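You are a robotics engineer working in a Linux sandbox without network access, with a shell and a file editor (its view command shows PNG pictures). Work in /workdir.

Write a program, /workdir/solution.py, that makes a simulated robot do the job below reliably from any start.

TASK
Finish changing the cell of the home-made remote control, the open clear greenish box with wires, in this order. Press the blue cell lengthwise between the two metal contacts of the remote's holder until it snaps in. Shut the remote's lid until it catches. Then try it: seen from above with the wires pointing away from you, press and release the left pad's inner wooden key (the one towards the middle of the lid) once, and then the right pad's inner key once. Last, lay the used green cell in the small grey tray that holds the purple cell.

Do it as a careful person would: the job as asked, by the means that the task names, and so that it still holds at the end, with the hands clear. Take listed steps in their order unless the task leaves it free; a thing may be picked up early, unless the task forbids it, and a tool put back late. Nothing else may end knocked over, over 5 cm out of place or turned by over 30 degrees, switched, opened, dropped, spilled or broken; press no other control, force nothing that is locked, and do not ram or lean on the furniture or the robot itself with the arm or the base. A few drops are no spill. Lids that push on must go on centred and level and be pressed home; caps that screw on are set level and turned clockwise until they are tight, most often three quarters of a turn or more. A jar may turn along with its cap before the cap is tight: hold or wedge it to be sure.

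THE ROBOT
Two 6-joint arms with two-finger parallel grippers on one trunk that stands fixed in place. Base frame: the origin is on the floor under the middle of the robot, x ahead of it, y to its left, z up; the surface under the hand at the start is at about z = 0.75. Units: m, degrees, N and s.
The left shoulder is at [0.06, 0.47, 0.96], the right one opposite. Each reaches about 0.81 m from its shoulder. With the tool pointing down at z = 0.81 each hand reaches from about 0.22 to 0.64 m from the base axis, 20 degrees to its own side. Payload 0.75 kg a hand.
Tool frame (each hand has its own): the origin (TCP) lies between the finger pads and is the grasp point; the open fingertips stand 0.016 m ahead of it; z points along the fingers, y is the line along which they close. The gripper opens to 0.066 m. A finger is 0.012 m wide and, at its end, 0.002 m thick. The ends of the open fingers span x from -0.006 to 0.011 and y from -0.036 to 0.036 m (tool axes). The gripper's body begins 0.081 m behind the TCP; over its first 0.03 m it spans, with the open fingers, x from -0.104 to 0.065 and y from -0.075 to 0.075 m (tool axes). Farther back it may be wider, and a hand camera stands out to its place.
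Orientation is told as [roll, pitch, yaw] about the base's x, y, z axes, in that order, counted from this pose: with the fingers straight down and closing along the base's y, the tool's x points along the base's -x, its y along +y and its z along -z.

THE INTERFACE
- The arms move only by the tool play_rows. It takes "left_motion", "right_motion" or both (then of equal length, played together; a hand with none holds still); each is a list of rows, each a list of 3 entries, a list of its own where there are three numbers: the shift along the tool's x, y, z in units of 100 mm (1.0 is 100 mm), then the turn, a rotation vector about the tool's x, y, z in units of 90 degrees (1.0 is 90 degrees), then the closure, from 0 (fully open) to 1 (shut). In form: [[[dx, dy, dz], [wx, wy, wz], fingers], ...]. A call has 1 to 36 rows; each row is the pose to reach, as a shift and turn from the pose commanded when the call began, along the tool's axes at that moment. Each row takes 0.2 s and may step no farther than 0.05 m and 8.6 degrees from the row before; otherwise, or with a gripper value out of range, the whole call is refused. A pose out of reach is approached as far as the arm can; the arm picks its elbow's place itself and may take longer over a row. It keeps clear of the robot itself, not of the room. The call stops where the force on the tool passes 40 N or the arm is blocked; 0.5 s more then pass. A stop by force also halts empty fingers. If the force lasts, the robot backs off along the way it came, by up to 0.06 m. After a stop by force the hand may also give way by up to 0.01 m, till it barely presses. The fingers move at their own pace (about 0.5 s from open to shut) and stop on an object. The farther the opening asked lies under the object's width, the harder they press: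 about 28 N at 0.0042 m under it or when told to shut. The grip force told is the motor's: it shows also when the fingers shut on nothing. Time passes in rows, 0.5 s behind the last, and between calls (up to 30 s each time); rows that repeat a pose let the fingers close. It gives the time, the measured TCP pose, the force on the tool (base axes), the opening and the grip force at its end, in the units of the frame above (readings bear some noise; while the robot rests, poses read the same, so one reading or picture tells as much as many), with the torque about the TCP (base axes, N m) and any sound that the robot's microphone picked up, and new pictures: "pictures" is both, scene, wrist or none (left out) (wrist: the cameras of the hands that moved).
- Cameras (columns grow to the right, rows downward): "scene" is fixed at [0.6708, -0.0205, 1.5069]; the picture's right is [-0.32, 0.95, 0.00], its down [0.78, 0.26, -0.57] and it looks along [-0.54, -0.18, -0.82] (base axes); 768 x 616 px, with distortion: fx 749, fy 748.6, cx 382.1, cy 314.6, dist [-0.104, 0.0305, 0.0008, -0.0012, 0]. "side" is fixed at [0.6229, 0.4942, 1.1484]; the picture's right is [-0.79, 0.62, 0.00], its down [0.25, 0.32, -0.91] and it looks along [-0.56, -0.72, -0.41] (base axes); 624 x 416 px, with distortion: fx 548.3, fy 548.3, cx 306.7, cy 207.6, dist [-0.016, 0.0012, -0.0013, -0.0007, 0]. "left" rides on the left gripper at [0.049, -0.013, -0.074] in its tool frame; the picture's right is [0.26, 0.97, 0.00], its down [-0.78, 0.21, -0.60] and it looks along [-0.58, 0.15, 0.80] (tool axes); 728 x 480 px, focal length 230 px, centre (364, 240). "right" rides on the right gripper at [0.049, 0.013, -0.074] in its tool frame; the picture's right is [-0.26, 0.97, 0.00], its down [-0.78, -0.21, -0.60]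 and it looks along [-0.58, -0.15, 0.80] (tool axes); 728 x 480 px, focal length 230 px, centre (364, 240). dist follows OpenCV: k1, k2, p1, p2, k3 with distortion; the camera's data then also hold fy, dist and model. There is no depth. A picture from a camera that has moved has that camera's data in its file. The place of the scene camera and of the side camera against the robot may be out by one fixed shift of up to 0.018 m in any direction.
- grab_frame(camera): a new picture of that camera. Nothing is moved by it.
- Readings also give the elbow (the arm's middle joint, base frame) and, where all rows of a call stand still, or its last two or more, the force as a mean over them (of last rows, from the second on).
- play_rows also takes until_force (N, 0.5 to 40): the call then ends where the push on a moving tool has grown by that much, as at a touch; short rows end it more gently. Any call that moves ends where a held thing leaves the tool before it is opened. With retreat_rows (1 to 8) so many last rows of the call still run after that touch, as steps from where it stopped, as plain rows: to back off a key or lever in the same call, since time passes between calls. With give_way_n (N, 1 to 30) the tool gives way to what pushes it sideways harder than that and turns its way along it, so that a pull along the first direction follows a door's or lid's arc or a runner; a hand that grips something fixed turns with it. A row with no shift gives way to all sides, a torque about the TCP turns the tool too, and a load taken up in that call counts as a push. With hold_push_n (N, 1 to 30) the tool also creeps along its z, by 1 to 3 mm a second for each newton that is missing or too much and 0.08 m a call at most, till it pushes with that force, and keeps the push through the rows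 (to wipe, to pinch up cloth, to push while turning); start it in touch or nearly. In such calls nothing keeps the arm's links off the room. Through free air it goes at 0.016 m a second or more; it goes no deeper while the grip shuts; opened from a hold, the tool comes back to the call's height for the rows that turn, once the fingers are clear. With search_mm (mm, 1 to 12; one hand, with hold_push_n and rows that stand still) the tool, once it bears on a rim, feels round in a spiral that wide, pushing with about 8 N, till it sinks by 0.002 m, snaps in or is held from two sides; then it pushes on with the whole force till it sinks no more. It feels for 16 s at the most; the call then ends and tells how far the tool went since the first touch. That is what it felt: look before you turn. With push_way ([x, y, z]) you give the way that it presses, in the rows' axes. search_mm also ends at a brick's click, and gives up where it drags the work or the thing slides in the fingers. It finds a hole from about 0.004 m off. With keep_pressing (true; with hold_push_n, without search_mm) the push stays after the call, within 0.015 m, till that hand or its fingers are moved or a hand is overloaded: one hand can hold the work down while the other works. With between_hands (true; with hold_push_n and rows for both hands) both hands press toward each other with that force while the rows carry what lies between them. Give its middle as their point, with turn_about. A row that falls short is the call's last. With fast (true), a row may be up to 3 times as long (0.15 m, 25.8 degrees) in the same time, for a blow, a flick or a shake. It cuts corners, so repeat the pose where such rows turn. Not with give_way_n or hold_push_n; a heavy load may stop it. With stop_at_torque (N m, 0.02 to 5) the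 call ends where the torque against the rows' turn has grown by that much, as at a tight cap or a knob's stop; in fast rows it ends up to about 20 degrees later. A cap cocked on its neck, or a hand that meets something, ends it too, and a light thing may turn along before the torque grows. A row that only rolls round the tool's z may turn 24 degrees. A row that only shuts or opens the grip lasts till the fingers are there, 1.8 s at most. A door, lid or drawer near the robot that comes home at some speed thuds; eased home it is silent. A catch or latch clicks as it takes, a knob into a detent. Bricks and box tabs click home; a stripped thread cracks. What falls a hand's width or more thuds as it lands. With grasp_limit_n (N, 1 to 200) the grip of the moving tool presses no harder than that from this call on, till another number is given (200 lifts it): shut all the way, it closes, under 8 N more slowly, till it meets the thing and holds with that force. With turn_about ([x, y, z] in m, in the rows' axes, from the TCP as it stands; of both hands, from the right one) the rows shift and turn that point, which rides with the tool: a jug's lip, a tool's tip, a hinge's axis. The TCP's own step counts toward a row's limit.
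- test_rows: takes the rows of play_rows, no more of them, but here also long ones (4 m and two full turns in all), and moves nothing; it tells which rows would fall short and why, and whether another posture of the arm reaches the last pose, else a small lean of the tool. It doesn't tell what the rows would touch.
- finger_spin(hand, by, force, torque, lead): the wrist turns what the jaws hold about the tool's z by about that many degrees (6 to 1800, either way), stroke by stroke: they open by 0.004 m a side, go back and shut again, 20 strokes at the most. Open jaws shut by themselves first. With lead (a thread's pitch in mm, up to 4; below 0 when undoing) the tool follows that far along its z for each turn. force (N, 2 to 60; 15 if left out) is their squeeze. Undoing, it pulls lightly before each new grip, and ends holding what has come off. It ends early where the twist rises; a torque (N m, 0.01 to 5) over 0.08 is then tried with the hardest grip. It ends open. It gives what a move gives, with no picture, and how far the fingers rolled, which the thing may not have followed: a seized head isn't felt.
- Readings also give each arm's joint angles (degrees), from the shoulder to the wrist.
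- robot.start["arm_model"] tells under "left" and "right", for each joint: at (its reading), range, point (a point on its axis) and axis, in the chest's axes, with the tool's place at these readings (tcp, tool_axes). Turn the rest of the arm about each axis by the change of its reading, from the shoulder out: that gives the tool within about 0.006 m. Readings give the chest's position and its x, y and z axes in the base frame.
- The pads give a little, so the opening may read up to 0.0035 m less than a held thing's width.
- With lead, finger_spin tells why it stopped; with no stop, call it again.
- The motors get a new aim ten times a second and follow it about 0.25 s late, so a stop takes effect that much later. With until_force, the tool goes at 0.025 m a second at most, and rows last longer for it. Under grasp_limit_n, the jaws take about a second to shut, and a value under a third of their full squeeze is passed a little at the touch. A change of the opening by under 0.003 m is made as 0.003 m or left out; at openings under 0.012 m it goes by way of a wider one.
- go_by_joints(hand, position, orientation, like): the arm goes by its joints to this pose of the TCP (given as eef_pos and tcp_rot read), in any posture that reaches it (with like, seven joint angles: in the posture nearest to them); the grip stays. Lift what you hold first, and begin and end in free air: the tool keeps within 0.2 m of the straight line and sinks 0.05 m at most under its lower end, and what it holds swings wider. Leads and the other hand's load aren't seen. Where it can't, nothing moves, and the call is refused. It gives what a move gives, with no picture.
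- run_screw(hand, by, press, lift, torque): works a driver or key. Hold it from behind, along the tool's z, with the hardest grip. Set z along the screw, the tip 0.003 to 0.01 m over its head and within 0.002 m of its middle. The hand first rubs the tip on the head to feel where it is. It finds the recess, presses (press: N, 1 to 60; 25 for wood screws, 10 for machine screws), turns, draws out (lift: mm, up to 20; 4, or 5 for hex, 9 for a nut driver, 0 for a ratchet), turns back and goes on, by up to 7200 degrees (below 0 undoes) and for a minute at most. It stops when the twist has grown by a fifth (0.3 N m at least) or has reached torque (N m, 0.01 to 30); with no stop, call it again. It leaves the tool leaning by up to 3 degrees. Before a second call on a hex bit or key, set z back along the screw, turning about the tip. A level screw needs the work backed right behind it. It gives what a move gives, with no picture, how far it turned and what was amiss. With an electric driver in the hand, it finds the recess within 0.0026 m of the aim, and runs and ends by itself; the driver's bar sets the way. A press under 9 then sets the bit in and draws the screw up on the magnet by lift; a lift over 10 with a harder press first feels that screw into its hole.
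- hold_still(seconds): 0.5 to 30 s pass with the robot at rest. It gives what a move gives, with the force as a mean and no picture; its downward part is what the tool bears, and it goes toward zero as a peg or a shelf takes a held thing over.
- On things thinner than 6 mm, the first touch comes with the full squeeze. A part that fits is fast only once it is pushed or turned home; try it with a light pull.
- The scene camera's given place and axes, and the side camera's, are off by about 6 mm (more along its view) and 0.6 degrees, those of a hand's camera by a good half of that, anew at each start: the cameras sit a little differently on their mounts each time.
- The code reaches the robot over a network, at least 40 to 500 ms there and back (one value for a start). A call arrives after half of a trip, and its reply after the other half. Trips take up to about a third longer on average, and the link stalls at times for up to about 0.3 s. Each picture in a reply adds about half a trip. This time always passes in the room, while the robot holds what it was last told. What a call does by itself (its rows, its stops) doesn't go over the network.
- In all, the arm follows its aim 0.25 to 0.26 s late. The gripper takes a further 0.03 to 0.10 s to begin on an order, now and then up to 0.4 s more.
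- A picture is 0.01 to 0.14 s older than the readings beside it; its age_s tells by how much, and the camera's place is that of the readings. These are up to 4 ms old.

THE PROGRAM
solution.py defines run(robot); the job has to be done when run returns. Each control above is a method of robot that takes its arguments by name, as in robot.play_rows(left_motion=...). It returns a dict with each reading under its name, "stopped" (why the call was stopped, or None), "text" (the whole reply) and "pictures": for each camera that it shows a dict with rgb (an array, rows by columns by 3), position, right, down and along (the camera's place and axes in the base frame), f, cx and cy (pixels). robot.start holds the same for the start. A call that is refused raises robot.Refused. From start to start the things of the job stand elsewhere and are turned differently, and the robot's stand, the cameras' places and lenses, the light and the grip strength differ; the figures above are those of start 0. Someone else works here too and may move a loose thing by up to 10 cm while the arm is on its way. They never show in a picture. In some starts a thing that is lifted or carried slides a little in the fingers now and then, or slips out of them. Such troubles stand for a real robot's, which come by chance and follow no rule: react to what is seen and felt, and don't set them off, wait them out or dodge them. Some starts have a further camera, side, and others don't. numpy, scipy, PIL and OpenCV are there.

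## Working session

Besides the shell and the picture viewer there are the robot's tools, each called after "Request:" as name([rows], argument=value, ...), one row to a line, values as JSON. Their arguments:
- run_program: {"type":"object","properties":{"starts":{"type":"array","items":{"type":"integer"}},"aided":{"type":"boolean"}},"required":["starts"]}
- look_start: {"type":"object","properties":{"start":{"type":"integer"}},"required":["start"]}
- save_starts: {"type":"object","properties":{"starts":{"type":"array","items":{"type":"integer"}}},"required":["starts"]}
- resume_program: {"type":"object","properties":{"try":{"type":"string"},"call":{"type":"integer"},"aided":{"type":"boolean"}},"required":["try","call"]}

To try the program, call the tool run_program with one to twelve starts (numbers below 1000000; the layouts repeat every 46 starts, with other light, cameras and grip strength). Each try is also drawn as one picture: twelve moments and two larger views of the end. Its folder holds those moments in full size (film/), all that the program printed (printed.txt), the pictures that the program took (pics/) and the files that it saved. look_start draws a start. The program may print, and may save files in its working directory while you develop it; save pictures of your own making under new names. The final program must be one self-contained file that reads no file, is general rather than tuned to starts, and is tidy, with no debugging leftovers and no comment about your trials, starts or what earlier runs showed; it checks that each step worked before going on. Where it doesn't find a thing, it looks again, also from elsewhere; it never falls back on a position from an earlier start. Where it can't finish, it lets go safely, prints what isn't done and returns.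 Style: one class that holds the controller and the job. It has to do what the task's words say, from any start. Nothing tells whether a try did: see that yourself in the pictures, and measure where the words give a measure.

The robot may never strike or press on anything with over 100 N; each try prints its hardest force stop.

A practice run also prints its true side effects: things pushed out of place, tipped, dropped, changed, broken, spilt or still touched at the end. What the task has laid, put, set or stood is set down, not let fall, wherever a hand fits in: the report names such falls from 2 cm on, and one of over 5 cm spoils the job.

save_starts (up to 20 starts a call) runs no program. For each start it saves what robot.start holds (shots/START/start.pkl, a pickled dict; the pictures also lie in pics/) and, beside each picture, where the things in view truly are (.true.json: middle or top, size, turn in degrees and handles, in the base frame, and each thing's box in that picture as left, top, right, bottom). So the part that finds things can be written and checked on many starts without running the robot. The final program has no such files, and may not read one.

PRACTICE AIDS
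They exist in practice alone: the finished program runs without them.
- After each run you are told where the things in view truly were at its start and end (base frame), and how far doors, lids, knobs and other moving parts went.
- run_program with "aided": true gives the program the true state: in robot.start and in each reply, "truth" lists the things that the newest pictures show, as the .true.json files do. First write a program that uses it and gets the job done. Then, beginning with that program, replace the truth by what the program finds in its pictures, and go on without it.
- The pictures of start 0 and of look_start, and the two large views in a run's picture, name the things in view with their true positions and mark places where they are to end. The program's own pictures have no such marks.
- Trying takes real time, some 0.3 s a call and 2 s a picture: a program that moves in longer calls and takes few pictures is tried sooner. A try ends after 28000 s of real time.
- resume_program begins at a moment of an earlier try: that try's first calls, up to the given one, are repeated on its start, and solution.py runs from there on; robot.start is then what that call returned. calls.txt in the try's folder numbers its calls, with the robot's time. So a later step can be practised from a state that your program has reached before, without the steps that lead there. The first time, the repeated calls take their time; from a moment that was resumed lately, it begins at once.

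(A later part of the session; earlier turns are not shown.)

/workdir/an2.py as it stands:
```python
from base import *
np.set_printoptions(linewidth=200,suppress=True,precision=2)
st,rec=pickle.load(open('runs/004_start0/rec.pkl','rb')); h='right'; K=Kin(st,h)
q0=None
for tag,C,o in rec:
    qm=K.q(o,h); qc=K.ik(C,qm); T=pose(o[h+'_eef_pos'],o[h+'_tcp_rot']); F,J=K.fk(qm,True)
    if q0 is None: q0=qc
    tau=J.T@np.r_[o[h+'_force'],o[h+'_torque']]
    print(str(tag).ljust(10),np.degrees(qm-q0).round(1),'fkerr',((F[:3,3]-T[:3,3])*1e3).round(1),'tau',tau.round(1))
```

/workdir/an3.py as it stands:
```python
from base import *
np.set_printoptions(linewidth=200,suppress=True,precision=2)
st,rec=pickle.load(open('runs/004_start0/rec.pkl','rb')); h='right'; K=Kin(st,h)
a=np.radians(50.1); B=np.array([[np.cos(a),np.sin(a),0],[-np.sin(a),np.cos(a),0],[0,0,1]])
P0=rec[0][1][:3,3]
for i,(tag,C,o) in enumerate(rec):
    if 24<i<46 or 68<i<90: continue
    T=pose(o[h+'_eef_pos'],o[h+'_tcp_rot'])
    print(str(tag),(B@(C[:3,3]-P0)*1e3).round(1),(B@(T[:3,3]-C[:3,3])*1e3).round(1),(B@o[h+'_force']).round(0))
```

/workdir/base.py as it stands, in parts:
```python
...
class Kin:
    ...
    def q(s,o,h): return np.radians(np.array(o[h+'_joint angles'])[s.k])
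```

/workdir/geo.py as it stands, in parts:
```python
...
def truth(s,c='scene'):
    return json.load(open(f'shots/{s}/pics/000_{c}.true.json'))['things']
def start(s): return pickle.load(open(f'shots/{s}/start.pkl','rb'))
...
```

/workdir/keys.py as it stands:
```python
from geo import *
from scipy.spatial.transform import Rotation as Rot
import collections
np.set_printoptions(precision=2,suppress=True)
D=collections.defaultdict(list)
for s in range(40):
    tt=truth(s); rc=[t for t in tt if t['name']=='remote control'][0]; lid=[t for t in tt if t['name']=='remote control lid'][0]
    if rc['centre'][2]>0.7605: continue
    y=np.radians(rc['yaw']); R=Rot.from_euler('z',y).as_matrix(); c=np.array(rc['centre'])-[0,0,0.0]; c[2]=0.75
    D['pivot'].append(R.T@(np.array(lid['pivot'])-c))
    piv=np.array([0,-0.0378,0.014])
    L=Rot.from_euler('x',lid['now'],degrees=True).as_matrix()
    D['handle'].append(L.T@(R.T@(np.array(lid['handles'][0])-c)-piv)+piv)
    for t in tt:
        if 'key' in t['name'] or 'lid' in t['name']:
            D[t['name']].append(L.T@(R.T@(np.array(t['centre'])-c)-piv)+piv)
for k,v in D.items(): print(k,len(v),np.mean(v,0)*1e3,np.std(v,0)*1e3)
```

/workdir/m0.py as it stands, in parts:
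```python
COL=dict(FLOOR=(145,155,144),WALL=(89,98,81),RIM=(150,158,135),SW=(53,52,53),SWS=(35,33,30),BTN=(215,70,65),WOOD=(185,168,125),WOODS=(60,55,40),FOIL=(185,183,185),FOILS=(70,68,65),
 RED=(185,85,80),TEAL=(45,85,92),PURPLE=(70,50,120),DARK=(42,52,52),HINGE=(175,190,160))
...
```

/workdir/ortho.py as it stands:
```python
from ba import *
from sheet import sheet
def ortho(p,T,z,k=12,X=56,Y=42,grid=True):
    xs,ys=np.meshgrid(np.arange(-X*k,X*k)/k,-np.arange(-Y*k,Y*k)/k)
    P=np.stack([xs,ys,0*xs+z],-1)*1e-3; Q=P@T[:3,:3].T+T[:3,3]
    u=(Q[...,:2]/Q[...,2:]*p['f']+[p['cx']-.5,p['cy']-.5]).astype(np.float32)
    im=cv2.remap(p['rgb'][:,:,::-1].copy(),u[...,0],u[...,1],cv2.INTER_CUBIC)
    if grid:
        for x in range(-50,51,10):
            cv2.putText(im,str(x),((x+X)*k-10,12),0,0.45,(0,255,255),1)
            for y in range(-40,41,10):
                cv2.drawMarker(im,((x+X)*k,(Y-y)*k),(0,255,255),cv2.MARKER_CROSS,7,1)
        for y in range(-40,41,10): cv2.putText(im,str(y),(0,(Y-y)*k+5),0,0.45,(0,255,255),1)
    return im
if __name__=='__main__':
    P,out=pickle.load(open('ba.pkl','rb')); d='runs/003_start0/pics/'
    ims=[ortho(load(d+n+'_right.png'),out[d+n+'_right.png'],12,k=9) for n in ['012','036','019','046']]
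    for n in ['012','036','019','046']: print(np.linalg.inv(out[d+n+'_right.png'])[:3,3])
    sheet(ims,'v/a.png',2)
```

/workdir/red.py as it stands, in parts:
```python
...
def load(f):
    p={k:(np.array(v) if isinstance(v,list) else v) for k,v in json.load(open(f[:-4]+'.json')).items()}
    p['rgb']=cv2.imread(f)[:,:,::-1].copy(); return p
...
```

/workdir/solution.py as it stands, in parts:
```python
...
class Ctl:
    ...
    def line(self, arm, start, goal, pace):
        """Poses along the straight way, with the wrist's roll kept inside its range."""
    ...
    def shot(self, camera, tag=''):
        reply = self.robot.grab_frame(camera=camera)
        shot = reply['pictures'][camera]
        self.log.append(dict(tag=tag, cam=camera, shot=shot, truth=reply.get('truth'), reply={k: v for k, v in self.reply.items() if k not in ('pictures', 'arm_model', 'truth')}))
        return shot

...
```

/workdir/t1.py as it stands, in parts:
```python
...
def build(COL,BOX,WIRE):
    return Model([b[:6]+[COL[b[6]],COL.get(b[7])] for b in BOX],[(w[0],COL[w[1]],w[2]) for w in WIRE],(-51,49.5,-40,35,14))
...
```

View /workdir/v/a.png

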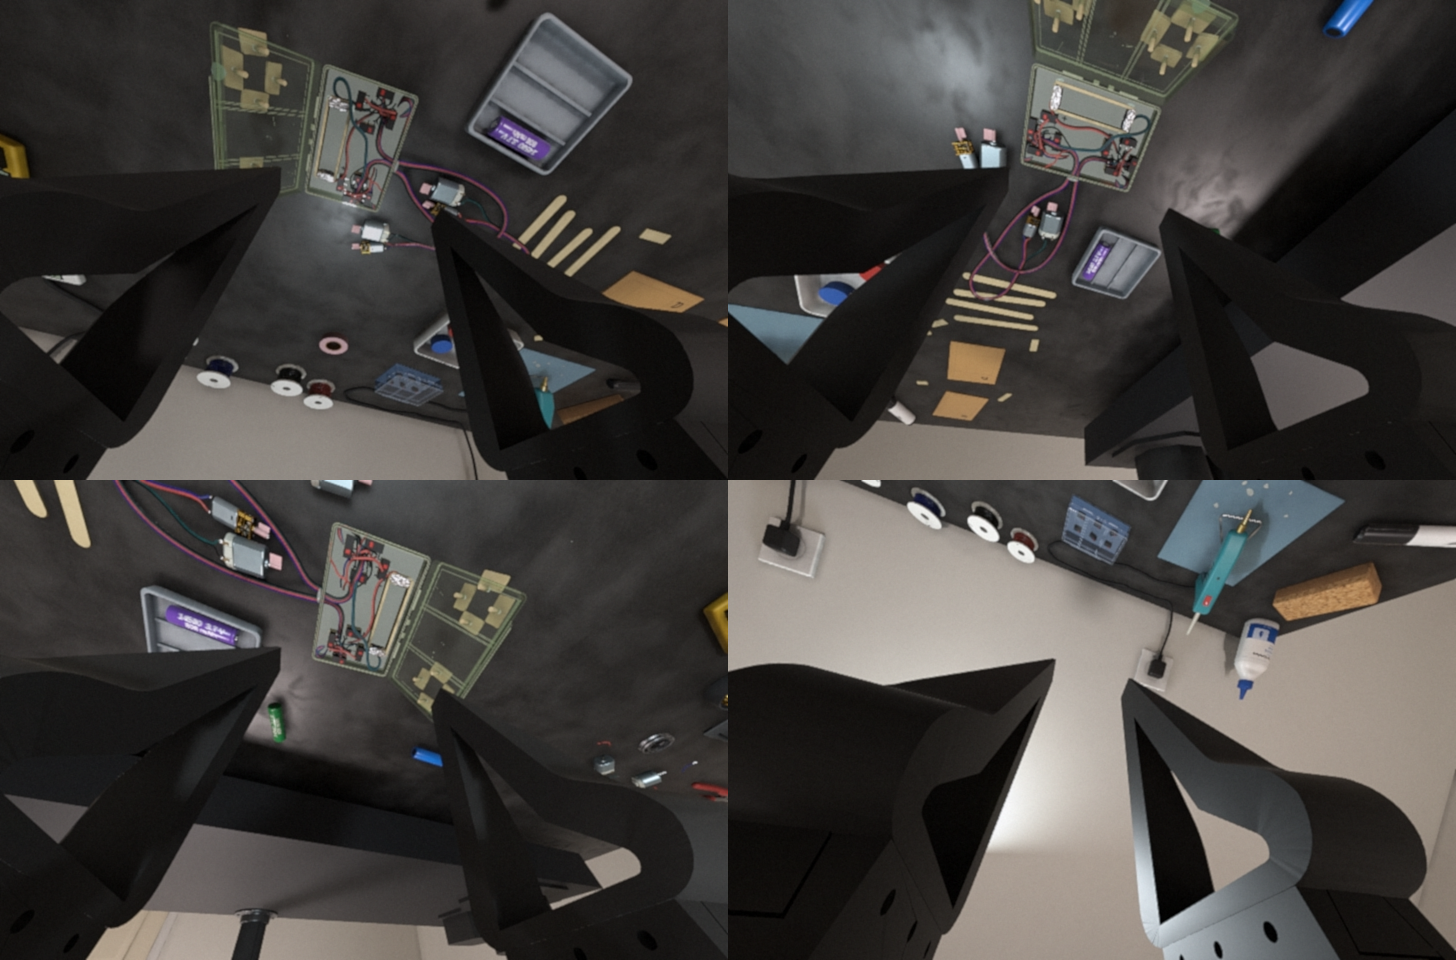

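```bash
cd /workdir; mkdir -p src old; mv an2.py an3.py e1.py e2.py fing.py ortho.py keys.py summ.py old/
cat > src/10_geometry.py <<'E'
from types import SimpleNamespace

import cv2
import numpy as np
from scipy.ndimage import map_coordinates
from scipy.spatial.transform import Rotation

inv = np.linalg.inv
norm = np.linalg.norm


# ---------------------------------------------------------------- poses (4x4, metres, radians)

def rigid(shift=(0, 0, 0), turn=(0, 0, 0)):
    """A pose from a shift and a rotation vector."""
    pose = np.eye(4)
    pose[:3, :3] = cv2.Rodrigues(np.array(turn, float))[0]
    pose[:3, 3] = shift
    return pose


def frame(origin, z, x):
    """The pose with this z axis whose x axis lies nearest to x."""
    pose = rigid(origin)
    y = unit(np.cross(z, x))
    pose[:3, :3] = np.array([np.cross(y, unit(z)), y, unit(z)]).T
    return pose


def carry(pose, points):
    return np.asarray(points, float) @ pose[:3, :3].T + pose[:3, 3]


def rotvec(pose):
    return Rotation.from_matrix(pose[:3, :3]).as_rotvec()


def unit(vector):
    return np.asarray(vector, float) / (norm(vector, axis=-1, keepdims=True) + 1e-12)


def turned(pose, turn, about):
    """The pose turned by a rotation vector about a point, both in the outer frame."""
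    return rigid(about, turn) @ rigid(-np.asarray(about)) @ pose


def mm(*values):
    return np.array(values, float) / 1000


E
cat > src/20_pictures.py <<'E'
# ---------------------------------------------------------------- pictures

def view_of(shot):
    """A picture with its camera; free marks the pixels that the fingers leave."""
    rgb = np.asarray(shot['rgb'])[..., :3].astype(np.float32)
    return SimpleNamespace(
        rgb=rgb, free=np.ones(rgb.shape[:2], np.float32), pose=frame(shot['position'], shot['along'], shot['right']),
        focal=np.array([shot['f'], shot.get('fy') or shot['f']]), centre=np.array([shot['cx'], shot['cy']]) - 0.5,
        dist=shot.get('dist'))


def distort(view, xy):
    if view.dist is None:
        return xy
    k1, k2, p1, p2, k3 = view.dist
    x, y = xy[..., 0], xy[..., 1]
    r2 = np.minimum(x * x + y * y, 1.5)
    radial = 1 + r2 * (k1 + r2 * (k2 + r2 * k3))
    return np.stack([x * radial + 2 * p1 * x * y + p2 * (r2 + 2 * x * x),
                     y * radial + p1 * (r2 + 2 * y * y) + 2 * p2 * x * y], -1)


def project(view, points):
    """Pixels of points given in the camera's frame."""
    return distort(view, points[..., :2] / np.maximum(points[..., 2:], 0.005)) * view.focal + view.centre


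def rays_of(view, pixels):
    seen = (np.asarray(pixels, float) - view.centre) / view.focal
    xy = seen
    for _ in range(0 if view.dist is None else 5):
        xy = xy + seen - distort(view, xy)
    return np.concatenate([xy, np.ones_like(xy[..., :1])], -1)


def on_level(view, pixels, height):
    """Where the rays of these pixels meet a level plane."""
    rays = rays_of(view, pixels) @ view.pose[:3, :3].T
    return view.pose[:3, 3] + rays * (height - view.pose[2, 3]) / np.minimum(rays[..., 2:], -0.02)


def blur(image, sigma):
    return cv2.GaussianBlur(image, (0, 0), sigma)


def sample(image, pixels):
    """Values between the pixels; zero outside the picture."""
    return map_coordinates(image, [pixels[..., 1], pixels[..., 0]], order=1)


def find_edges(image, pixels, normals, reach):
    """Along each normal, the place of the steepest rise and its slope."""
    steps = np.arange(-reach - 1, reach + 1.01, 0.5)
    slope = 2 * np.gradient(sample(image, pixels[:, None] + normals[:, None] * steps[:, None]), axis=1)
    best = (slope * np.exp(-0.3 * (steps / reach) ** 2))[:, 2:-2].argmax(1) + 2
    before, peak, after = (slope[np.arange(len(best)), best + k] for k in (-1, 0, 1))
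    shift = np.clip(0.25 * (before - after) / np.minimum(before - 2 * peak + after, -1e-9), -0.5, 0.5)
    return pixels + normals * (steps[best] + shift)[:, None], peak


def fit_edges(outline, pictures, spread, least, reaches, values=None):
    """Fits the values that outline(values) turns into pixels and normals, one pair for each picture.

    The values are drawn towards zero as spread allows; an edge counts from the slope least on.
    Gives the values, the share of the visible outline that lies on an edge, and the share that is visible.
    """
    values = np.zeros(len(spread)) if values is None else values
    for reach in reaches:
        lines = outline(values)
        found = [find_edges(image, *line, reach) for (image, _), line in zip(pictures, lines)]
        edges, slope = (np.concatenate(part) for part in zip(*found))
        visible = np.concatenate([sample(free, line[0]) for (_, free), line in zip(pictures, lines)]) > 0.99
        normals = np.concatenate([line[1] for line in lines])
        trust = visible * np.clip(slope / least - 0.5, 0, 1)

        def misses(trial):
            return ((np.concatenate([line[0] for line in outline(trial)]) - edges) * normals).sum(1)

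        miss = misses(values)
        jacobian = np.array([(misses(values + 0.02 * step) - miss) / 0.02 for step in np.diag(spread)]).T
        change = np.zeros(len(spread))
        for _ in range(4):
            weight = trust / (1 + ((miss + jacobian @ change) / (0.3 * reach)) ** 2)
            weighted = jacobian.T * weight
            change = -np.linalg.solve(weighted @ jacobian + np.eye(len(spread)), weighted @ miss + values / spread)
        values = values + change * spread
    close = np.abs(miss + jacobian @ change) < 1.2
    return values, (trust * close).sum() / max(visible.sum(), 1), visible.mean()


E
cat > src/25_fingers.py <<'E'
# ---------------------------------------------------------------- fingers (tool frame in mm, y counted from the opening)

TIP = mm(5, 0, 15.3)
FINGER_HULLS = (
    [(0, 0, 15.3), (10, 0, 15.3), (10, 2, 15.3), (0, 2, 15.3), (-25, 6, -53), (22, 5, -30), (19, 20, -26), (-14, 20, -26)],
    [(x, y, z) for y in (5, 25.5) for x, z in ((22, -33), (28, -42), (31, -50), (30, -58), (26, -72), (-25, -55), (-25, -72))])
FINGER_EDGES = (((0, 0, 15.3), (-24.7, 6.8, -52.5), 1, np.linspace(0.04, 0.85, 16)),
                ((10, 0.85, 15.3), (17.5, 17.7, -22.5), -1, np.linspace(0.03, 0.42, 10)),
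                ((10, 0.2, 15.3), (0, 0, 15.3), 1, np.linspace(0.25, 0.75, 4)))


def finger_points(points, opening, side):
    return (np.array(points) / 1000 + [0, opening / 2, 0]) * [1, side, 1]


def mask_fingers(view, mount, opening):
    for side in (1, -1):
        for hull in FINGER_HULLS:
            corners = project(view, carry(mount, finger_points(hull, opening, side)))
            outline = cv2.convexHull(np.rint(corners).astype(np.int32))
            cv2.fillConvexPoly(view.free, outline, 0)
            cv2.polylines(view.free, [outline], True, 0, 5)


def fit_mount(views, openings, mount):
    """The tool's pose in its camera's frame, from the outlines of the dark fingers on a bright ground."""
    near = np.sign(inv(mount)[1, 3])
    samples = []
    for opening in openings:
        rows = [(a + share * (b - a), 0.02 * (b - a), side * outward)
                for side in (1, -1) for index, (*ends, outward, shares) in enumerate(FINGER_EDGES)
                if index < 2 or side != near or opening > 0.06
                for a, b in [finger_points(ends, opening, side)] for share in shares]
        samples.append([np.array(column) for column in zip(*rows)])

    def outline(values):
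        pose = mount @ rigid(values[:3], values[3:])
        lines = []
        for view, (points, steps, outward) in zip(views, samples):
            pixels = project(view, carry(pose, points))
            along = unit(project(view, carry(pose, points + steps)) - pixels)
            lines.append((pixels, along[:, ::-1] * [-1, 1] * outward[:, None]))
        return lines

    pictures = [(blur(view.rgb.mean(2), 0.8), view.free) for view in views]
    soft = [blur(np.log(image + 20), 2.5) for image, _ in pictures]

    def contrast(values):
        return sum((sample(image, pixels + 4 * normals) - sample(image, pixels - 4 * normals)).sum()
                   for image, (pixels, normals) in zip(soft, outline(values)))

    span = np.arange(-0.009, 0.0091, 0.002)
    coarse = max((np.array([x, y, z, 0, 0, 0]) for x in span for y in span for z in span), key=contrast)
    values, share, _ = fit_edges(outline, pictures, np.array([0.003] * 3 + [0.006] * 3), 3.0, (8, 5, 3, 3), coarse)
    return mount @ rigid(values[:3], values[3:]), share


E
cat > src/30_cells.py <<'E'
# ---------------------------------------------------------------- cells (a cell's x axis runs along it)

CELL_LENGTH, CELL_RADIUS = 0.05, 0.007
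HUES = {'blue': (-1, 0, 1), 'green': (-0.5, 1, -0.5), 'purple': (0.4, -1, 0.6)}


def tint(view, colour):
    """How strongly each pixel shows a cell's colour."""
    return view.rgb @ np.array(HUES[colour], np.float32) / (view.rgb.sum(2) + 120)


def cell_outline(view, place):
    """Pixels and inward normals of the outline of a cell at place (camera frame)."""
    middle, axis = place[:3, 3], place[:3, 0]
    toward = (middle @ axis) * axis - middle
    limb = np.arccos(min(CELL_RADIUS / norm(toward), 0.99))
    toward = unit(toward)
    across = np.cross(axis, toward)
    runs = [(np.linspace(-0.46, 0.46, 14), np.full(14, side * limb)) for side in (1, -1)]
    for end in (0.5, -0.5):
        faces_us = end * (middle @ axis + end * CELL_LENGTH) < 0
        arc = np.linspace(-0.7, 0.7, 9)
        runs.append((np.full(9, end), np.pi + arc * (np.pi - limb) if faces_us else arc * limb))
    pixels, normals = [], []
    for shares, angles in runs:
        points = middle + np.outer(shares * CELL_LENGTH, axis)
        points += CELL_RADIUS * (np.outer(np.cos(angles), toward) + np.outer(np.sin(angles), across))
        pixels.append(project(view, points))
        normals.append(unit(np.gradient(pixels[-1], axis=0))[:, ::-1] * [-1, 1])
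    pixels, normals = np.concatenate(pixels), np.concatenate(normals)
    return pixels, normals * np.sign(((pixels.mean(0) - pixels) * normals).sum(1))[:, None]


def fit_cell(views, colour, guess, spread, reaches=(8, 5, 3, 2, 2)):
    """Refines a cell's pose; spread tells how far it may shift along its three axes and turn about y and z."""
    def pose(values):
        return guess @ rigid(values[:3], (0, *values[3:]))

    def outline(values):
        return [cell_outline(view, inv(view.pose) @ pose(values)) for view in views]

    pictures = [(blur(tint(view, colour), 0.7), view.free) for view in views]
    values, share, visible = fit_edges(outline, pictures, np.array(spread), 0.012, reaches)
    return pose(values), share, visible


E
cat > src/40_arm.py <<'E'
# ---------------------------------------------------------------- arms

HANDS = ('left', 'right')
DOWN = np.diag([-1.0, 1.0, -1.0])
WRIST_TO_TOOL = np.array([[0, 0, 1.0], [0, 1, 0], [-1, 0, 0]])
MOST_STRETCH = 0.982


def tool_pose(position, angles):
    pose = rigid(position)
    pose[:3, :3] = Rotation.from_euler('xyz', angles, degrees=True).as_matrix() @ DOWN
    return pose


def wrist_of(arm, pose):
    return pose[:3, 3] - arm.hand * pose[:3, 2] - arm.shoulder


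def stretch(arm, pose):
    return norm(wrist_of(arm, pose)) / (arm.upper + arm.fore)


def joints_of(arm, pose):
    """Waist, shoulder, elbow and the three wrist angles for a tool pose."""
    x, y, z = wrist_of(arm, pose)
    bend = np.arccos(np.clip((x * x + y * y + z * z - arm.upper ** 2 - arm.fore ** 2) / (2 * arm.upper * arm.fore), -1, 1))
    waist = np.arctan2(y, x)
    pitch = np.arctan2(-z, np.hypot(x, y)) - np.arctan2(arm.fore * np.sin(bend), arm.upper + arm.fore * np.cos(bend))
    w = (rigid(turn=(0, 0, waist)) @ rigid(turn=(0, pitch + bend, 0)))[:3, :3].T @ pose[:3, :3] @ WRIST_TO_TOOL.T
    return np.array([waist, pitch, bend, np.arctan2(w[1, 0], -w[2, 0]), np.arccos(w[0, 0]), np.arctan2(w[0, 1], w[0, 2])])


def pose_of(arm, q):
    pose = rigid(arm.shoulder, (0, 0, q[0])) @ rigid(turn=(0, q[1], 0)) @ rigid((arm.upper, 0, 0), (0, q[2], 0))
    pose = pose @ rigid((arm.fore, 0, 0), (q[3], 0, 0)) @ rigid(turn=(0, q[4], 0)) @ rigid((arm.hand, 0, 0), (q[5], 0, 0))
    pose[:3, :3] = pose[:3, :3] @ WRIST_TO_TOOL
    return pose


def leaned(arm, pose, most=MOST_STRETCH, about=TIP):
    """The pose, leaned about a point of the tool towards the shoulder as far as the arm's length asks."""
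    about = carry(pose, about)
    for _ in range(240):
        if stretch(arm, pose) <= most:
            break
        pose = turned(pose, 0.004 * unit(np.cross(pose[:3, 2], wrist_of(arm, pose))), about)
    return pose


def tip_at(point, across, along=(0, 0, -1)):
    """The tool pose with its fingertips at point, pointing along, and with its camera on the side across."""
    return frame(point, along, across) @ rigid(-TIP)


def way_between(arm, start, goal, pace):
    """Poses along the straight way, with the wrist's roll kept inside its range."""
    roll = joints_of(arm, start)[5], joints_of(arm, goal)[5]
    count = int(max(norm(goal[:3, 3] - start[:3, 3]) / pace, abs(roll[1] - roll[0]) / 0.11,
                    norm(rotvec(inv(start) @ goal)) / 0.11)) + 1
    most = max(MOST_STRETCH, stretch(arm, start), stretch(arm, goal)) + 1e-6
    poses = []
    for share in np.arange(1, count + 1) / count:
        between = start + share * (goal - start)
        pose = leaned(arm, frame(between[:3, 3], between[:3, 2], (-1, 0, 0)), most)
        poses.append(pose @ rigid(turn=(0, 0, roll[0] + share * (roll[1] - roll[0]) - joints_of(arm, pose)[5])))
    return poses


E
cat > build.sh <<'E'
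#!/bin/bash
cd /workdir; cat src/*.py > lib.py; if [ -n "$1" ]; then cat lib.py "$@" > solution.py; else cp lib.py solution.py; fi; python -m py_compile solution.py
E
chmod +x build.sh; cat src/*.py > lib.py
cat > t2.py <<'E'
from lib import *
import pickle,glob,time
np.set_printoptions(precision=2,suppress=True,linewidth=160)
for r in sorted(glob.glob('runs/005_*')):
    L=pickle.load(open(r+'/log.pkl','rb'))
    for h in HANDS:
        f=[e for e in L if e['tag']=='finger' and e['cam']==h]; f=[f[0],f[2]]
        V=[view_of(e['shot']) for e in f]
        M=inv(V[0].pose)@tool_pose(f[0]['reply'][h+'_eef_pos'],f[0]['reply'][h+'_tcp_rot'])
        t=time.time(); m,s=fit_mount(V,[0.066,0.066*.45],M); D=inv(M)@m
        print(r[-7:],h,round(s,2),D[:3,3]*1e3,np.degrees(rotvec(D)),round(time.time()-t,2),[e['reply'][h+'_opening'] for e in f], inv(M)[:3,3]*1e3,np.degrees(rotvec(inv(M))))
E
python t2.py
```

```text
start12 left 1.0 [ 3.48  2.16 -2.52] [ 0.02 -0.33 -0.07] 0.13 [0.066, 0.03] [ 48.76 -12.09 -74.33] [-31.28 -23.97  72.42]
start12 right 1.0 [ 1.33 -2.5  -1.  ] [-0.13 -0.37 -0.02] 0.13 [0.066, 0.03] [ 47.79  12.97 -74.  ] [-25.79 -33.42 100.75]
start17 left 0.97 [ 2.44 -2.29 -4.4 ] [-0.05 -0.09  0.23] 0.13 [0.0661, 0.0301] [ 49.08 -12.58 -74.64] [-31.15 -23.97  72.49]
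start17 right 0.99 [ 0.61  1.91 -1.84] [ 0.08 -0.09 -0.28] 0.13 [0.0661, 0.0301] [ 47.96  13.47 -74.13] [-25.66 -33.48 100.81]
start19 left 0.99 [-2.51 -0.7   1.65] [-0.09 -0.13  0.23] 0.12 [0.0661, 0.0301] [ 49.19 -12.99 -74.38] [-31.16 -24.11  72.46]
start19 right 1.0 [-0.3   1.85 -4.77] [ 0.07 -0.   -0.14] 0.13 [0.0661, 0.0301] [ 48.04  13.42 -74.09] [-25.75 -33.42 100.8 ]
```

```bash
cd /workdir; cat > src/35_align.py <<'E'
# ---------------------------------------------------------------- drawn models and their match with a picture

TABLE_COLOUR = (58, 58, 56)


def model_of(boxes, wires, bounds):
    """Coloured faces and wires (given in mm), ordered for painting from the bottom up."""
    parts = []
    for x0, x1, y0, y1, z0, z1, top, side in boxes:
        ring = [(x0, y0), (x1, y0), (x1, y1), (x0, y1)]
        parts.append((z1, z1, [(x, y, z1) for x, y in ring], 0, top))
        for a, b in zip(ring, ring[1:] + ring[:1]) if side else ():
            parts.append((z0 + 0.01 * z1, (z0 + z1) / 2, [(*a, z0), (*b, z0), (*b, z1), (*a, z1)], 0, side))
    for width, colour, points in wires:
        points = np.array(points, float).reshape(-1, 3)
        for _ in range(2):
            a, b = points[:-1], points[1:]
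            inner = np.stack([0.75 * a + 0.25 * b, 0.25 * a + 0.75 * b], 1).reshape(-1, 3)[1:-1]
            points = np.vstack([points[:1], inner, points[-1:]])
        for a, b in zip(points, points[1:]):
            parts.append(((a[2] + b[2] + width) / 2, (a[2] + b[2]) / 2, [a, b, b, a], width, colour))
    _, height, corners, width, colours = zip(*sorted(parts, key=lambda part: part[0]))
    x0, x1, y0, y1, z1 = bounds
    return SimpleNamespace(
        height=mm(*height), corners=mm(*corners), width=mm(*width), colours=[tuple(map(float, c)) for c in colours],
        hull=mm(*[(x, y, z) for x in (x0, x1) for y in (y0, y1) for z in (0, z1)]))


def draw(view, model, place, window, fine=3):
    """Colours, heights and mask of the model at place (camera frame) in a window of the picture."""
    def spots(points):
        return np.clip(((project(view, points) - window.origin) * window.scale + 0.5) * fine - 0.5, -2e4, 2e4)

    corners = carry(place, model.corners)
    along = corners[:, 1] - corners[:, 0]
    across = unit(np.cross(along, corners[:, 0])) * model.width[:, None] / 2
    along = unit(along) * model.width[:, None] / 8
    corners += across[:, None] * [[1], [1], [-1], [-1]] + along[:, None] * [[-1], [1], [1], [-1]]
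    canvas = np.empty((window.size[1] * fine, window.size[0] * fine, 4), np.float32)
    canvas[:] = (*TABLE_COLOUR, 0)
    for quad, colour, height in zip(np.rint(spots(corners) * 16).astype(np.int32), model.colours, model.height):
        cv2.fillConvexPoly(canvas, quad, (*colour, height), 8, 4)
    canvas = cv2.resize(canvas, window.size, interpolation=cv2.INTER_AREA)
    mask = np.zeros(canvas.shape[:2], np.float32)
    cv2.fillConvexPoly(mask, cv2.convexHull(np.rint(spots(carry(place, model.hull)) / fine).astype(np.int32)), 1)
    return canvas[..., :3], canvas[..., 3], mask


def features(rgb):
    """Brightness and two colour contrasts, all but free of the light's strength."""
    total = rgb.sum(-1) + 60
    red, green, blue = np.moveaxis(rgb, -1, 0)
    return np.stack([0.5 * np.log(total), 4 * (red - green) / total, 2 * (red + green - 2 * blue) / total], -1).astype(np.float32)


def detail(image, mask, sigma=0.9):
    """The band of detail of an image inside a mask."""
    fine, coarse = (blur(image * mask[..., None], s) / (blur(mask, s)[..., None] + 1e-3) for s in (sigma, 4 * sigma))
    return fine - coarse


def window_of(view, model, place, grain):
    """The part of the picture round the model, resampled to about grain metres a pixel."""
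    hull = carry(place, model.hull)
    if hull[:, 2].min() < 0.02:
        return None
    scale = min(1.0, hull[:, 2].mean() / view.focal[0] / grain)
    pixels = project(view, hull)
    origin = np.maximum(pixels.min(0) - 6 / scale, 0).round()
    size = tuple(int(n) for n in (np.minimum(pixels.max(0) + 6 / scale, view.rgb.shape[1::-1]) - origin) * scale)
    if min(size) < 12:
        return None
    warp = np.array([[1 / scale, 0, origin[0]], [0, 1 / scale, origin[1]]])
    rgb, free = (cv2.warpAffine(image, warp, size, flags=cv2.INTER_LINEAR | cv2.WARP_INVERSE_MAP)
                 for image in (view.rgb if scale > 0.9 else blur(view.rgb, 0.45 / scale), view.free))
    return SimpleNamespace(origin=origin, size=size, scale=scale, rgb=rgb, free=(free > 0.99).astype(np.float32))


def align(view, model, guess, spread, grains=(0.002, 0.001, 0.0005), start=None, steps=6):
    """Moves the model from guess till its drawing matches the picture; gives its pose and the correlation.

    spread tells how far the guess may be off, along and about the model's axes.
    """
    expected = inv(view.pose) @ guess
    place = expected if start is None else inv(view.pose) @ start
    stiffness = 1 / np.asarray(spread) ** 2
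    score = 0.0
    for grain in grains:
        window = window_of(view, model, place, grain)
        if window is None:
            return guess, 0.0
        real = features(window.rgb)
        rays = rays_of(view, np.stack(np.meshgrid(*map(np.arange, window.size)), -1) / window.scale + window.origin)
        for _ in range(steps):
            rgb, height, mask = draw(view, model, place, window)
            mask *= window.free
            use = mask > 0
            if use.sum() < 100:
                return guess, 0.0
            made, seen = detail(features(blur(rgb, 0.6)), mask), detail(real, mask)[use]
            made *= np.sqrt((seen ** 2).sum(0) / ((made[use] ** 2).sum(0) + 1e-9)).clip(0.4, 1.5)
            gx, gy = (np.gradient(made, axis=axis)[use] for axis in (1, 0))
            made, ray = made[use], rays[use]
            depth = (cv2.dilate(height, np.ones((3, 3)))[use] + place[:3, 2] @ place[:3, 3]) / (ray @ place[:3, 2])
            slope = np.stack([gx, gy, -gx * ray[:, :1] - gy * ray[:, 1:2]], -1) @ place[:3, :3]
            slope *= (view.focal[0] * window.scale / depth)[:, None, None]
            jacobian = np.concatenate([slope, np.cross(carry(inv(place), ray * depth[:, None])[:, None], slope)], -1)
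            miss = ((made - seen) ** 2).sum(1)
            weight = cv2.erode(mask, np.ones((3, 3)))[use] / (1 + miss / (4 * np.median(miss) + 1e-9)) / (12 * miss.mean() + 1e-9)
            weighted = (jacobian * weight[:, None, None]).reshape(-1, 6).T
            offset = inv(place) @ expected
            step = np.linalg.solve(weighted @ jacobian.reshape(-1, 6) + np.diag(stiffness),
                                   weighted @ (made - seen).ravel() + stiffness * np.r_[offset[:3, 3], rotvec(offset)])
            place = place @ rigid(1.3 * step[:3], 1.3 * step[3:])
            score = float((made * seen).sum() / (norm(made) * norm(seen) + 1e-9))
            if max(norm(step[:3]), 0.04 * norm(step[3:])) < grain / 25:
                break
    return view.pose @ place, score


E
python - <<'E'
import m0
s="# ---------------------------------------------------------------- the remote\n\n"
for k,v in m0.COL.items(): s+=f"{k} = {v}\n"
s+="BOX_FACES = [\n"+"".join("    ("+", ".join(str(round(x,2)) if not isinstance(x,str) and x is not None else str(x) for x in b)+"),\n" for b in m0.BOX)+"]\n"
s+="BOX_WIRES = [\n"+"".join(f"    ({w[0]}, {w[1]}, {tuple(w[2])}),\n" for w in m0.WIRE)+"]\n"
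s+="OPEN_BOX = model_of(BOX_FACES, BOX_WIRES, (-51, 49.5, -40, 35, 14))\n\n\n"
open('src/37_models.py','w').write(s)
E
cat > src/60_job.py <<'E'
# ---------------------------------------------------------------- the controller and the job

TABLE = 0.75


class CellChange:
    def __init__(self, robot):
        self.robot = robot
        self.arms = {}
        start = robot.start
        for name in HANDS:
            model = start['arm_model'][name]
            shoulder, elbow, wrist, tcp = (np.array(model['point'] + [model['tcp']]) + start['chest position'])[[1, 3, 5, 7]]
            at = tool_pose(start[name + '_eef_pos'], start[name + '_tcp_rot'])
            mount = inv(view_of(start['pictures'][name]).pose) @ at
            self.arms[name] = SimpleNamespace(
                name=name, side=np.sign(shoulder[1]), shoulder=shoulder, upper=norm(elbow - shoulder), fore=norm(wrist - elbow),
                hand=norm(tcp - wrist), at=at, aim=at, opening=start[name + '_opening'], closure=0.0, told_mount=mount, mount=mount,
                lag=np.radians([[-0.15, 0.4, 0.4, -0.3, -0.2, -0.1], [0.15, 2.8, 0.6, 0.3, 0.2, 0.1]]))

    # ------------------------------------------------------------ moving

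    def read(self, reply):
        for arm in self.arms.values():
            arm.at = tool_pose(reply[arm.name + '_eef_pos'], reply[arm.name + '_tcp_rot'])
            arm.opening = reply[arm.name + '_opening']
        return reply

    def take_over(self, arm):
        """Makes the commanded pose, from which rows are counted, a known one."""
        arm.aim = arm.at
        angles = Rotation.from_matrix(arm.at[:3, :3] @ DOWN).as_euler('xyz', degrees=True)
        self.read(self.robot.go_by_joints(hand=arm.name, position=arm.at[:3, 3].tolist(), orientation=angles.tolist()))

    def play(self, arm, aims, gap=None, **options):
        """Commands these poses one after the other, with the fingers gap apart."""
        if gap is not None:
            arm.closure = float(np.clip(1 - gap / 0.066, 0, 1))
        aims = list(aims)
        while aims:
            rows, last, back = [], arm.aim, inv(arm.aim)
            while aims and len(rows) < 36 and norm(rotvec(back @ last)) < 2.8:
                step = inv(last) @ aims[0]
                parts = np.ceil(max(norm(step[:3, 3]) / 0.045, norm(rotvec(step)) / 0.14))
                last = aims.pop(0) if parts <= 1 else last @ rigid(step[:3, 3] / parts, rotvec(step) / parts)
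                row = back @ last
                rows.append([(row[:3, 3] * 10).tolist(), (rotvec(row) * 2 / np.pi).tolist(), arm.closure])
            arm.aim = last
            reply = self.read(self.robot.play_rows(**{arm.name + '_motion': rows}, pictures='none', **options))
            if reply['stopped']:
                arm.aim = arm.at
                break
        return reply

    def move(self, arm, *goals, pace=0.03, gap=None, learn=True):
        """Takes the tool through the goals, each joint led by the lag that it shows in its direction of travel."""
        poses = [arm.at]
        for goal in goals:
            poses += way_between(arm, poses[-1], goal, pace)
        q = joints_of(arm, arm.at)
        lag = q - joints_of(arm, arm.aim)
        travel, aims = np.zeros(6), []
        for pose in poses[1:]:
            step = joints_of(arm, pose) - q
            wanted = np.where(np.abs(step) > 6e-4, np.where(step > 0, *arm.lag), lag)
            if abs(wanted[1] - lag[1]) > 0.015:
                aims.append(pose_of(arm, q - wanted))
            travel = np.where(travel * step > 0, travel + step, step)
            q, lag = q + step, wanted
            aims.append(pose_of(arm, q - lag))
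        reply = self.play(arm, aims + aims[-1:], gap)
        if learn and not reply['stopped']:
            seen = joints_of(arm, arm.at) - joints_of(arm, arm.aim)
            for joint in np.nonzero(np.abs(travel) > 0.01)[0]:
                way = int(travel[joint] < 0)
                arm.lag[way, joint] += 0.5 * np.clip(seen[joint] - arm.lag[way, joint], -0.02, 0.02)
        return reply

    def set_gap(self, arm, gap, **options):
        return self.play(arm, [arm.aim] * 3, gap, **options)

    def park(self, arm):
        self.move(arm, tool_pose([0.33, 0.36 * arm.side, 1.0], [0, 0, 0]))

    # ------------------------------------------------------------ looking

    def grab(self, camera):
        return view_of(self.robot.grab_frame(camera=camera)['pictures'][camera])

    def look(self, arm):
        """A picture of the hand's camera, with the tool's pose at that moment."""
        view = self.grab(arm.name)
        view.tool = view.pose @ arm.told_mount
        view.pose = view.tool @ inv(arm.mount)
        mask_fingers(view, arm.mount, arm.opening)
        return view

    def calibrate(self, arm):
        """Finds how the camera sits on the hand by looking at the fingers against the wall."""
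        self.move(arm, tool_pose([0.45, 0.3 * arm.side, 1.05], [0, -55, 0]))
        views, gaps = [], (0.066, 0.03)
        for gap in gaps:
            self.set_gap(arm, gap)
            views.append(self.grab(arm.name))
        arm.mount, share = fit_mount(views, gaps, arm.told_mount)
        return share


E
cat > dbg.py <<'E'
import pickle,sys
np.set_printoptions(precision=1,suppress=True,linewidth=200)
class Dbg(CellChange):
    def __init__(self,robot):
        self.pics=[]; self.calls=[]; self.truth={}; self.f=open('log.txt','w'); self.reply=robot.start; self.tag=''
        super().__init__(robot); self.note(robot.start)
    def say(self,*a): print(*a,file=self.f,flush=True)
    def note(self,reply):
        for t in reply.get('truth') or []:
            n=t['name']
            if n=='lithium cell':
                c=np.array(t['centre']); known={k:norm(c-self.truth[k]['centre']) for k in ('blue','green','purple') if k in self.truth}
                n='purple' if (t['tilt']>5 and c[1]>0.03 and abs(t['yaw']+89)<3 and c[2]<0.765) else None
                if n is None:
                    for k,d in known.items():
                        if d<0.003: n=k
                if n is None: n='blue' if ('blue' not in self.truth and t['yaw']==-90) else 'green' if 'green' not in self.truth else self.moving
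            if 'centre' in t: self.truth[n]=t
    moving='blue'
    def read(self,reply):
        super().read(reply); self.reply=reply
        self.calls.append(dict(tag=self.tag,t=reply['t'],arms={n:(a.at,a.aim,a.opening) for n,a in self.arms.items()},r={k:v for k,v in reply.items() if k not in('pictures','truth','arm_model')}))
        extra=[k for k in reply if not k.startswith(('left_','right_','chest')) and k not in('t','stopped','text','pictures','truth')]
        if reply['stopped'] or extra: self.say('  !!',reply['t'],reply['stopped'],{k:reply[k] for k in extra})
        return reply
    def grab(self,camera):
        reply=self.robot.grab_frame(camera=camera); self.note(reply); v=view_of(reply['pictures'][camera])
        v.cam=camera; v.tag=self.tag; v.truth=dict(self.truth); v.n=len(self.pics)
        if camera in HANDS: v.mount=self.arms[camera].mount; v.opening=self.arms[camera].opening
        self.pics.append(v); return v
    def move(self,arm,*goals,**k):
        r=super().move(arm,*goals,**k); g=goals[-1]
        self.say('   move',self.tag,arm.name,r['t'],'err',(arm.at[:3,3]-g[:3,3])*1e3,np.degrees(rotvec(arm.at@inv(g))),'str %.3f'%stretch(arm,g),'lag',np.degrees(joints_of(arm,arm.at)-joints_of(arm,arm.aim)))
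        return r
    def save(self):
        for v in self.pics: v.rgb=v.rgb.astype(np.uint8); v.free=v.free.astype(np.uint8)
        pickle.dump(dict(pics=self.pics,calls=self.calls,arms=self.arms),open('log.pkl','wb'))
    def true_remote(self):
        t=self.truth['remote control']; return rigid([*t['centre'][:2],t['foot_top_z'][0]],[0,0,np.radians(t['yaw'])])
    def true_cell(self,k):
        t=self.truth[k]; return rigid(t['centre'],[0,0,np.radians(t['yaw'])])
def run(robot):
    j=Dbg(robot)
    try: main(j)
    finally: j.save()
E
cat > e4.py <<'E'
def blob_cell(view,colour,near):
    m=((blur(tint(view,colour),1)>0.12)*(view.free>0)).astype(np.uint8)
    n,lab,st,cen=cv2.connectedComponentsWithStats(m)
    best=None
    for i in range(1,n):
        if st[i,4]<30: continue
        p=on_level(view,np.argwhere(lab==i)[:,::-1],0.757); c=p.mean(0); d=norm(c-near[:3,3])
        if best is None or d<best[0]: best=d,c,np.linalg.svd(p-c,full_matrices=False)[2][0]
    return frame(best[1],(0,0,1),best[2]*np.sign(best[2]@near[:3,0]))
def see_remote(j,a,W,wide=False):
    v=j.look(a)
    offs=((0,0),(.008,0),(-.008,0),(0,.008),(0,-.008)) if wide else ((0,0),)
    T,s=max((align(v,OPEN_BOX,W,[.02]*3+[.08]*3 if wide else [.004]*3+[.02]*3,grains=(0.004,0.002,0.001,0.0005)[not wide:],start=W@rigid([dx,dy,0])) for dx,dy in offs),key=lambda t:t[1])
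    D=inv(W)@T; j.say('remote',v.n,j.tag,round(s,2),D[:3,3]*1e3,np.degrees(rotvec(D)),'tip',carry(inv(T)@v.tool,TIP)*1e3); v.remote=T
    return T,v
def state(j):
    t=j.truth; W=j.true_remote(); b=t['blue']
    j.say('TRUTH',j.tag,'rc',t['remote control']['centre'],t['remote control']['yaw'],t['remote control']['tilt'],'cell',carry(inv(W),b['centre'])*1e3,b['yaw'],b['tilt'],'lid',t['remote control lid']['now'])
def main(j):
    for a in j.arms.values():
        j.take_over(a); j.tag='finger'; j.say('calib',j.calibrate(a)); j.park(a)
    j.tag='clear'; j.grab('scene')
    a=j.arms['right']; C=j.true_cell('blue'); W=j.true_remote()
    # camera side: towards the cell's + end or - end, whichever the roll allows at both places
    def roll(T): return abs(joints_of(a,T)[5])
    s=min((1,-1),key=lambda s:max(roll(tip_at(C[:3,3],s*C[:3,0])),roll(tip_at(W[:3,3],s*W[:3,0]))))
    j.tag='blue'
    j.move(a,leaned(a,tip_at(C[:3,3]+[0,0,0.10],s*C[:3,0])),gap=0.04)
    for z in (0.05,0.025,None):
        v=j.look(a); G=blob_cell(v,'blue',C); C,sh,vis=fit_cell([v],'blue',G,[.005,.005,.005,.07,.1]); v.cell=C
        j.say('cell',v.n,round(sh,2),round(vis,2),(C[:3,3]-j.truth['blue']['centre'])*1e3,np.degrees(rotvec(inv(j.true_cell('blue'))@C)))
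        if z: j.move(a,leaned(a,tip_at(C[:3,3]+[0,0,z],s*C[:3,0])),pace=0.015,gap=0.03)
    G=frame(C[:3,3]+[0,0,-0.003],np.cross(C[:3,0],np.cross(C[:3,0],[0,0,1])),s*C[:3,0])@rigid(-TIP)
    j.move(a,leaned(a,G),pace=0.008)
    v=j.look(a); C,sh,vis=fit_cell([v],'blue',C,[.003,.003,.003,.05,.1]); v.cell=C; H=inv(v.tool)@C; j.say('before grip',v.n,round(sh,2),vis,(H[:3,3]-TIP)*1e3,H[:3,0]*57.3)
    r=j.set_gap(a,0.0); j.say('grip',a.opening,r['right_grip_force'])
    j.tag='held'
    def held(H):
        v=j.look(a); H=frame(H[:3,3]*[1,0,1],(0,0,-1),(1,0,0))@rigid(turn=(0,np.arcsin(H[2,0]*np.sign(H[0,0])),0))
        C,sh,vis=fit_cell([v],'blue',v.tool@H,[.003,.0005,.003,.1,.01]); H=inv(v.tool)@C; v.cell=C; j.say('held',v.n,round(sh,2),round(vis,2),(H[:3,3]-TIP)*1e3,H[:3,0]*57.3,a.opening); return H
    H=held(H)
    j.move(a,leaned(a,rigid([0,0,0.11])@a.at)); H=held(H)
    SEAT=mm(0,-22,0)
    def over(W,z): return leaned(a,W@frame(SEAT+[0,0,z],(0,0,1),(s,0,0))@inv(H))
    j.move(a,over(W,0.115)); j.tag='over'
    W,v=see_remote(j,a,W,True); state(j)
    for z in (0.06,0.035,0.026,0.021,0.017,0.014,0.012):
        j.move(a,over(W,z),pace=0.01,learn=z>0.02); W,v=see_remote(j,a,W); H=held(H); j.say('  z',z,'cell in remote',carry(inv(W)@a.at,H[:3,3])*1e3); j.grab('side'); state(j)
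    j.tag='released'
    j.set_gap(a,0.019); see_remote(j,a,W); state(j)
    j.move(a,rigid(W[:3,2]*0.03)@a.at,pace=0.01); W,v=see_remote(j,a,W); j.grab('side'); state(j)
    j.set_gap(a,0.0)
    j.move(a,W@tip_at(SEAT+[0,0,0.035],(s,0,0)),pace=0.01); W,v=see_remote(j,a,W); state(j)
    j.tag='press'
    j.move(a,W@tip_at(SEAT+[0,0,0.024],(s,0,0)),pace=0.005); W,v=see_remote(j,a,W); state(j)
    for k in range(8):
        r=j.play(a,[rigid(-W[:3,2]*0.005)@a.aim]*2); W,v=see_remote(j,a,W); state(j); j.say('   F',r['right_force'],r['right_torque'],np.degrees(joints_of(a,a.at)-joints_of(a,a.aim)))
    j.say(r['text'])
    j.move(a,W@tip_at(SEAT+[0,0,0.1],(s,0,0)),pace=0.01); W,v=see_remote(j,a,W); j.grab('side'); state(j)
E
./build.sh dbg.py e4.py
```

```text
(no output)
```

Request:
run_program(starts=[13], aided=true)

```text
start 13: the program ran to its end; ended at 74 s after 86 calls; force stops 0; side effects: none; picture: runs/006_start13/film.png
truly, at the start (base frame, m): remote control middle [0.389, -0.119, 0.76], turned -3.0 degrees; remote control lid middle [0.385, -0.18, 0.792], turned to 120.2 degrees (shut 0.0, open 125.0); left pad inner key middle [0.367, -0.187, 0.795], slid to -0.0 (shut 0.0, open 0.002); right pad inner key middle [0.407, -0.19, 0.797], slid to -0.0 (shut 0.0, open 0.002); lithium cell middle [0.248, 0.044, 0.757], turned 22.0 degrees; cell tray top [0.34, 0.1, 0.753], turned -90.0 degrees; lithium cell middle [0.364, 0.1, 0.761], turned -89.0 degrees; cell tray middle [0.34, 0.1, 0.757], turned -90.0 degrees; far small motor middle [0.406, -0.028, 0.758], turned 176.0 degrees; far small motor flag middle [0.406, -0.033, 0.758], turned to -0.0 degrees (shut 0.0, open 360.0); blue and red wire middle [0.429, -0.009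, 0.753]; green and black wire middle [0.428, -0.011, 0.754]; left pad forward key middle [0.353, -0.193, 0.808], slid to -0.0 (shut 0.0, open 0.002); far gear motor middle [0.426, -0.02, 0.755], turned 167.0 degrees; green and black wire middle [0.447, 0.022, 0.753]; blue and red wire middle [0.448, 0.021, 0.753]
truly, at the end (base frame, m): remote control middle [0.397, -0.119, 0.76], turned -4.0 degrees; remote control lid middle [0.392, -0.181, 0.791], turned to 122.6 degrees (shut 0.0, open 125.0); left pad inner key middle [0.374, -0.188, 0.794], slid to -0.0 (shut 0.0, open 0.002); right pad inner key middle [0.414, -0.191, 0.795], slid to -0.0 (shut 0.0, open 0.002); lithium cell middle [0.248, 0.044, 0.757], turned 22.0 degrees; cell tray top [0.34, 0.1, 0.753], turned -90.0 degrees; left pad forward key middle [0.36, -0.194, 0.806], slid to -0.0 (shut 0.0, open 0.002); right pad forward key middle [0.426, -0.199, 0.807], slid to -0.0 (shut 0.0, open 0.002); left pad outer key middle [0.346, -0.187, 0.795], slid to -0.0 (shut 0.0, open 0.002); left pad reverse key middle [0.36, -0.18, 0.783], slid to -0.0 (shut 0.0, open 0.002); right pad reverse key middle [0.426, -0.184, 0.784], slid to -0.0 (shut 0.0, open 0.002); right pad outer key middle [0.439, -0.192, 0.795], slid to -0.0 (shut 0.0, open 0.002); lithium cell middle [0.395, -0.141, 0.759], turned -3.0 degrees; near small motor flag middle [0.461, -0.086, 0.758], turned to -0.0 degrees (shut 0.0, open 360.0); near small motor middle [0.461, -0.08, 0.758], turned 180.0 degrees; far gear motor flag middle [0.422, -0.042, 0.755], turned to -0.0 degrees (shut 0.0, open 360.0)
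truly, parts that move: remote control lid turns from 0 (shut) to 125 (open) degrees: 120.2 at the start, 120.2 to 122.6 on the way, 122.6 at the end; left pad inner key slides from 0 (shut) to 2 (open) mm: -0 at the start, -0 to -0 on the way, -0 at the end; right pad inner key slides from 0 (shut) to 2 (open) mm: -0 at the start, -0 to -0 on the way, -0 at the end; far small motor flag turns from 0 (shut) to 360 (open) degrees: -0 at the start, -0 to -0 on the way, -0 at the end; left pad forward key slides from 0 (shut) to 2 (open) mm: -0 at the start, -0 to -0 on the way, -0 at the end; left pad outer key slides from 0 (shut) to 2 (open) mm: -0 at the start, -0 to -0 on the way, -0 at the end; right pad forward key slides from 0 (shut) to 2 (open) mm: -0 at the start, -0 to -0 on the way, -0 at the end; left pad reverse key slides from 0 (shut) to 2 (open) mm: -0 at the start, -0 to -0 on the way, -0 at the end
```

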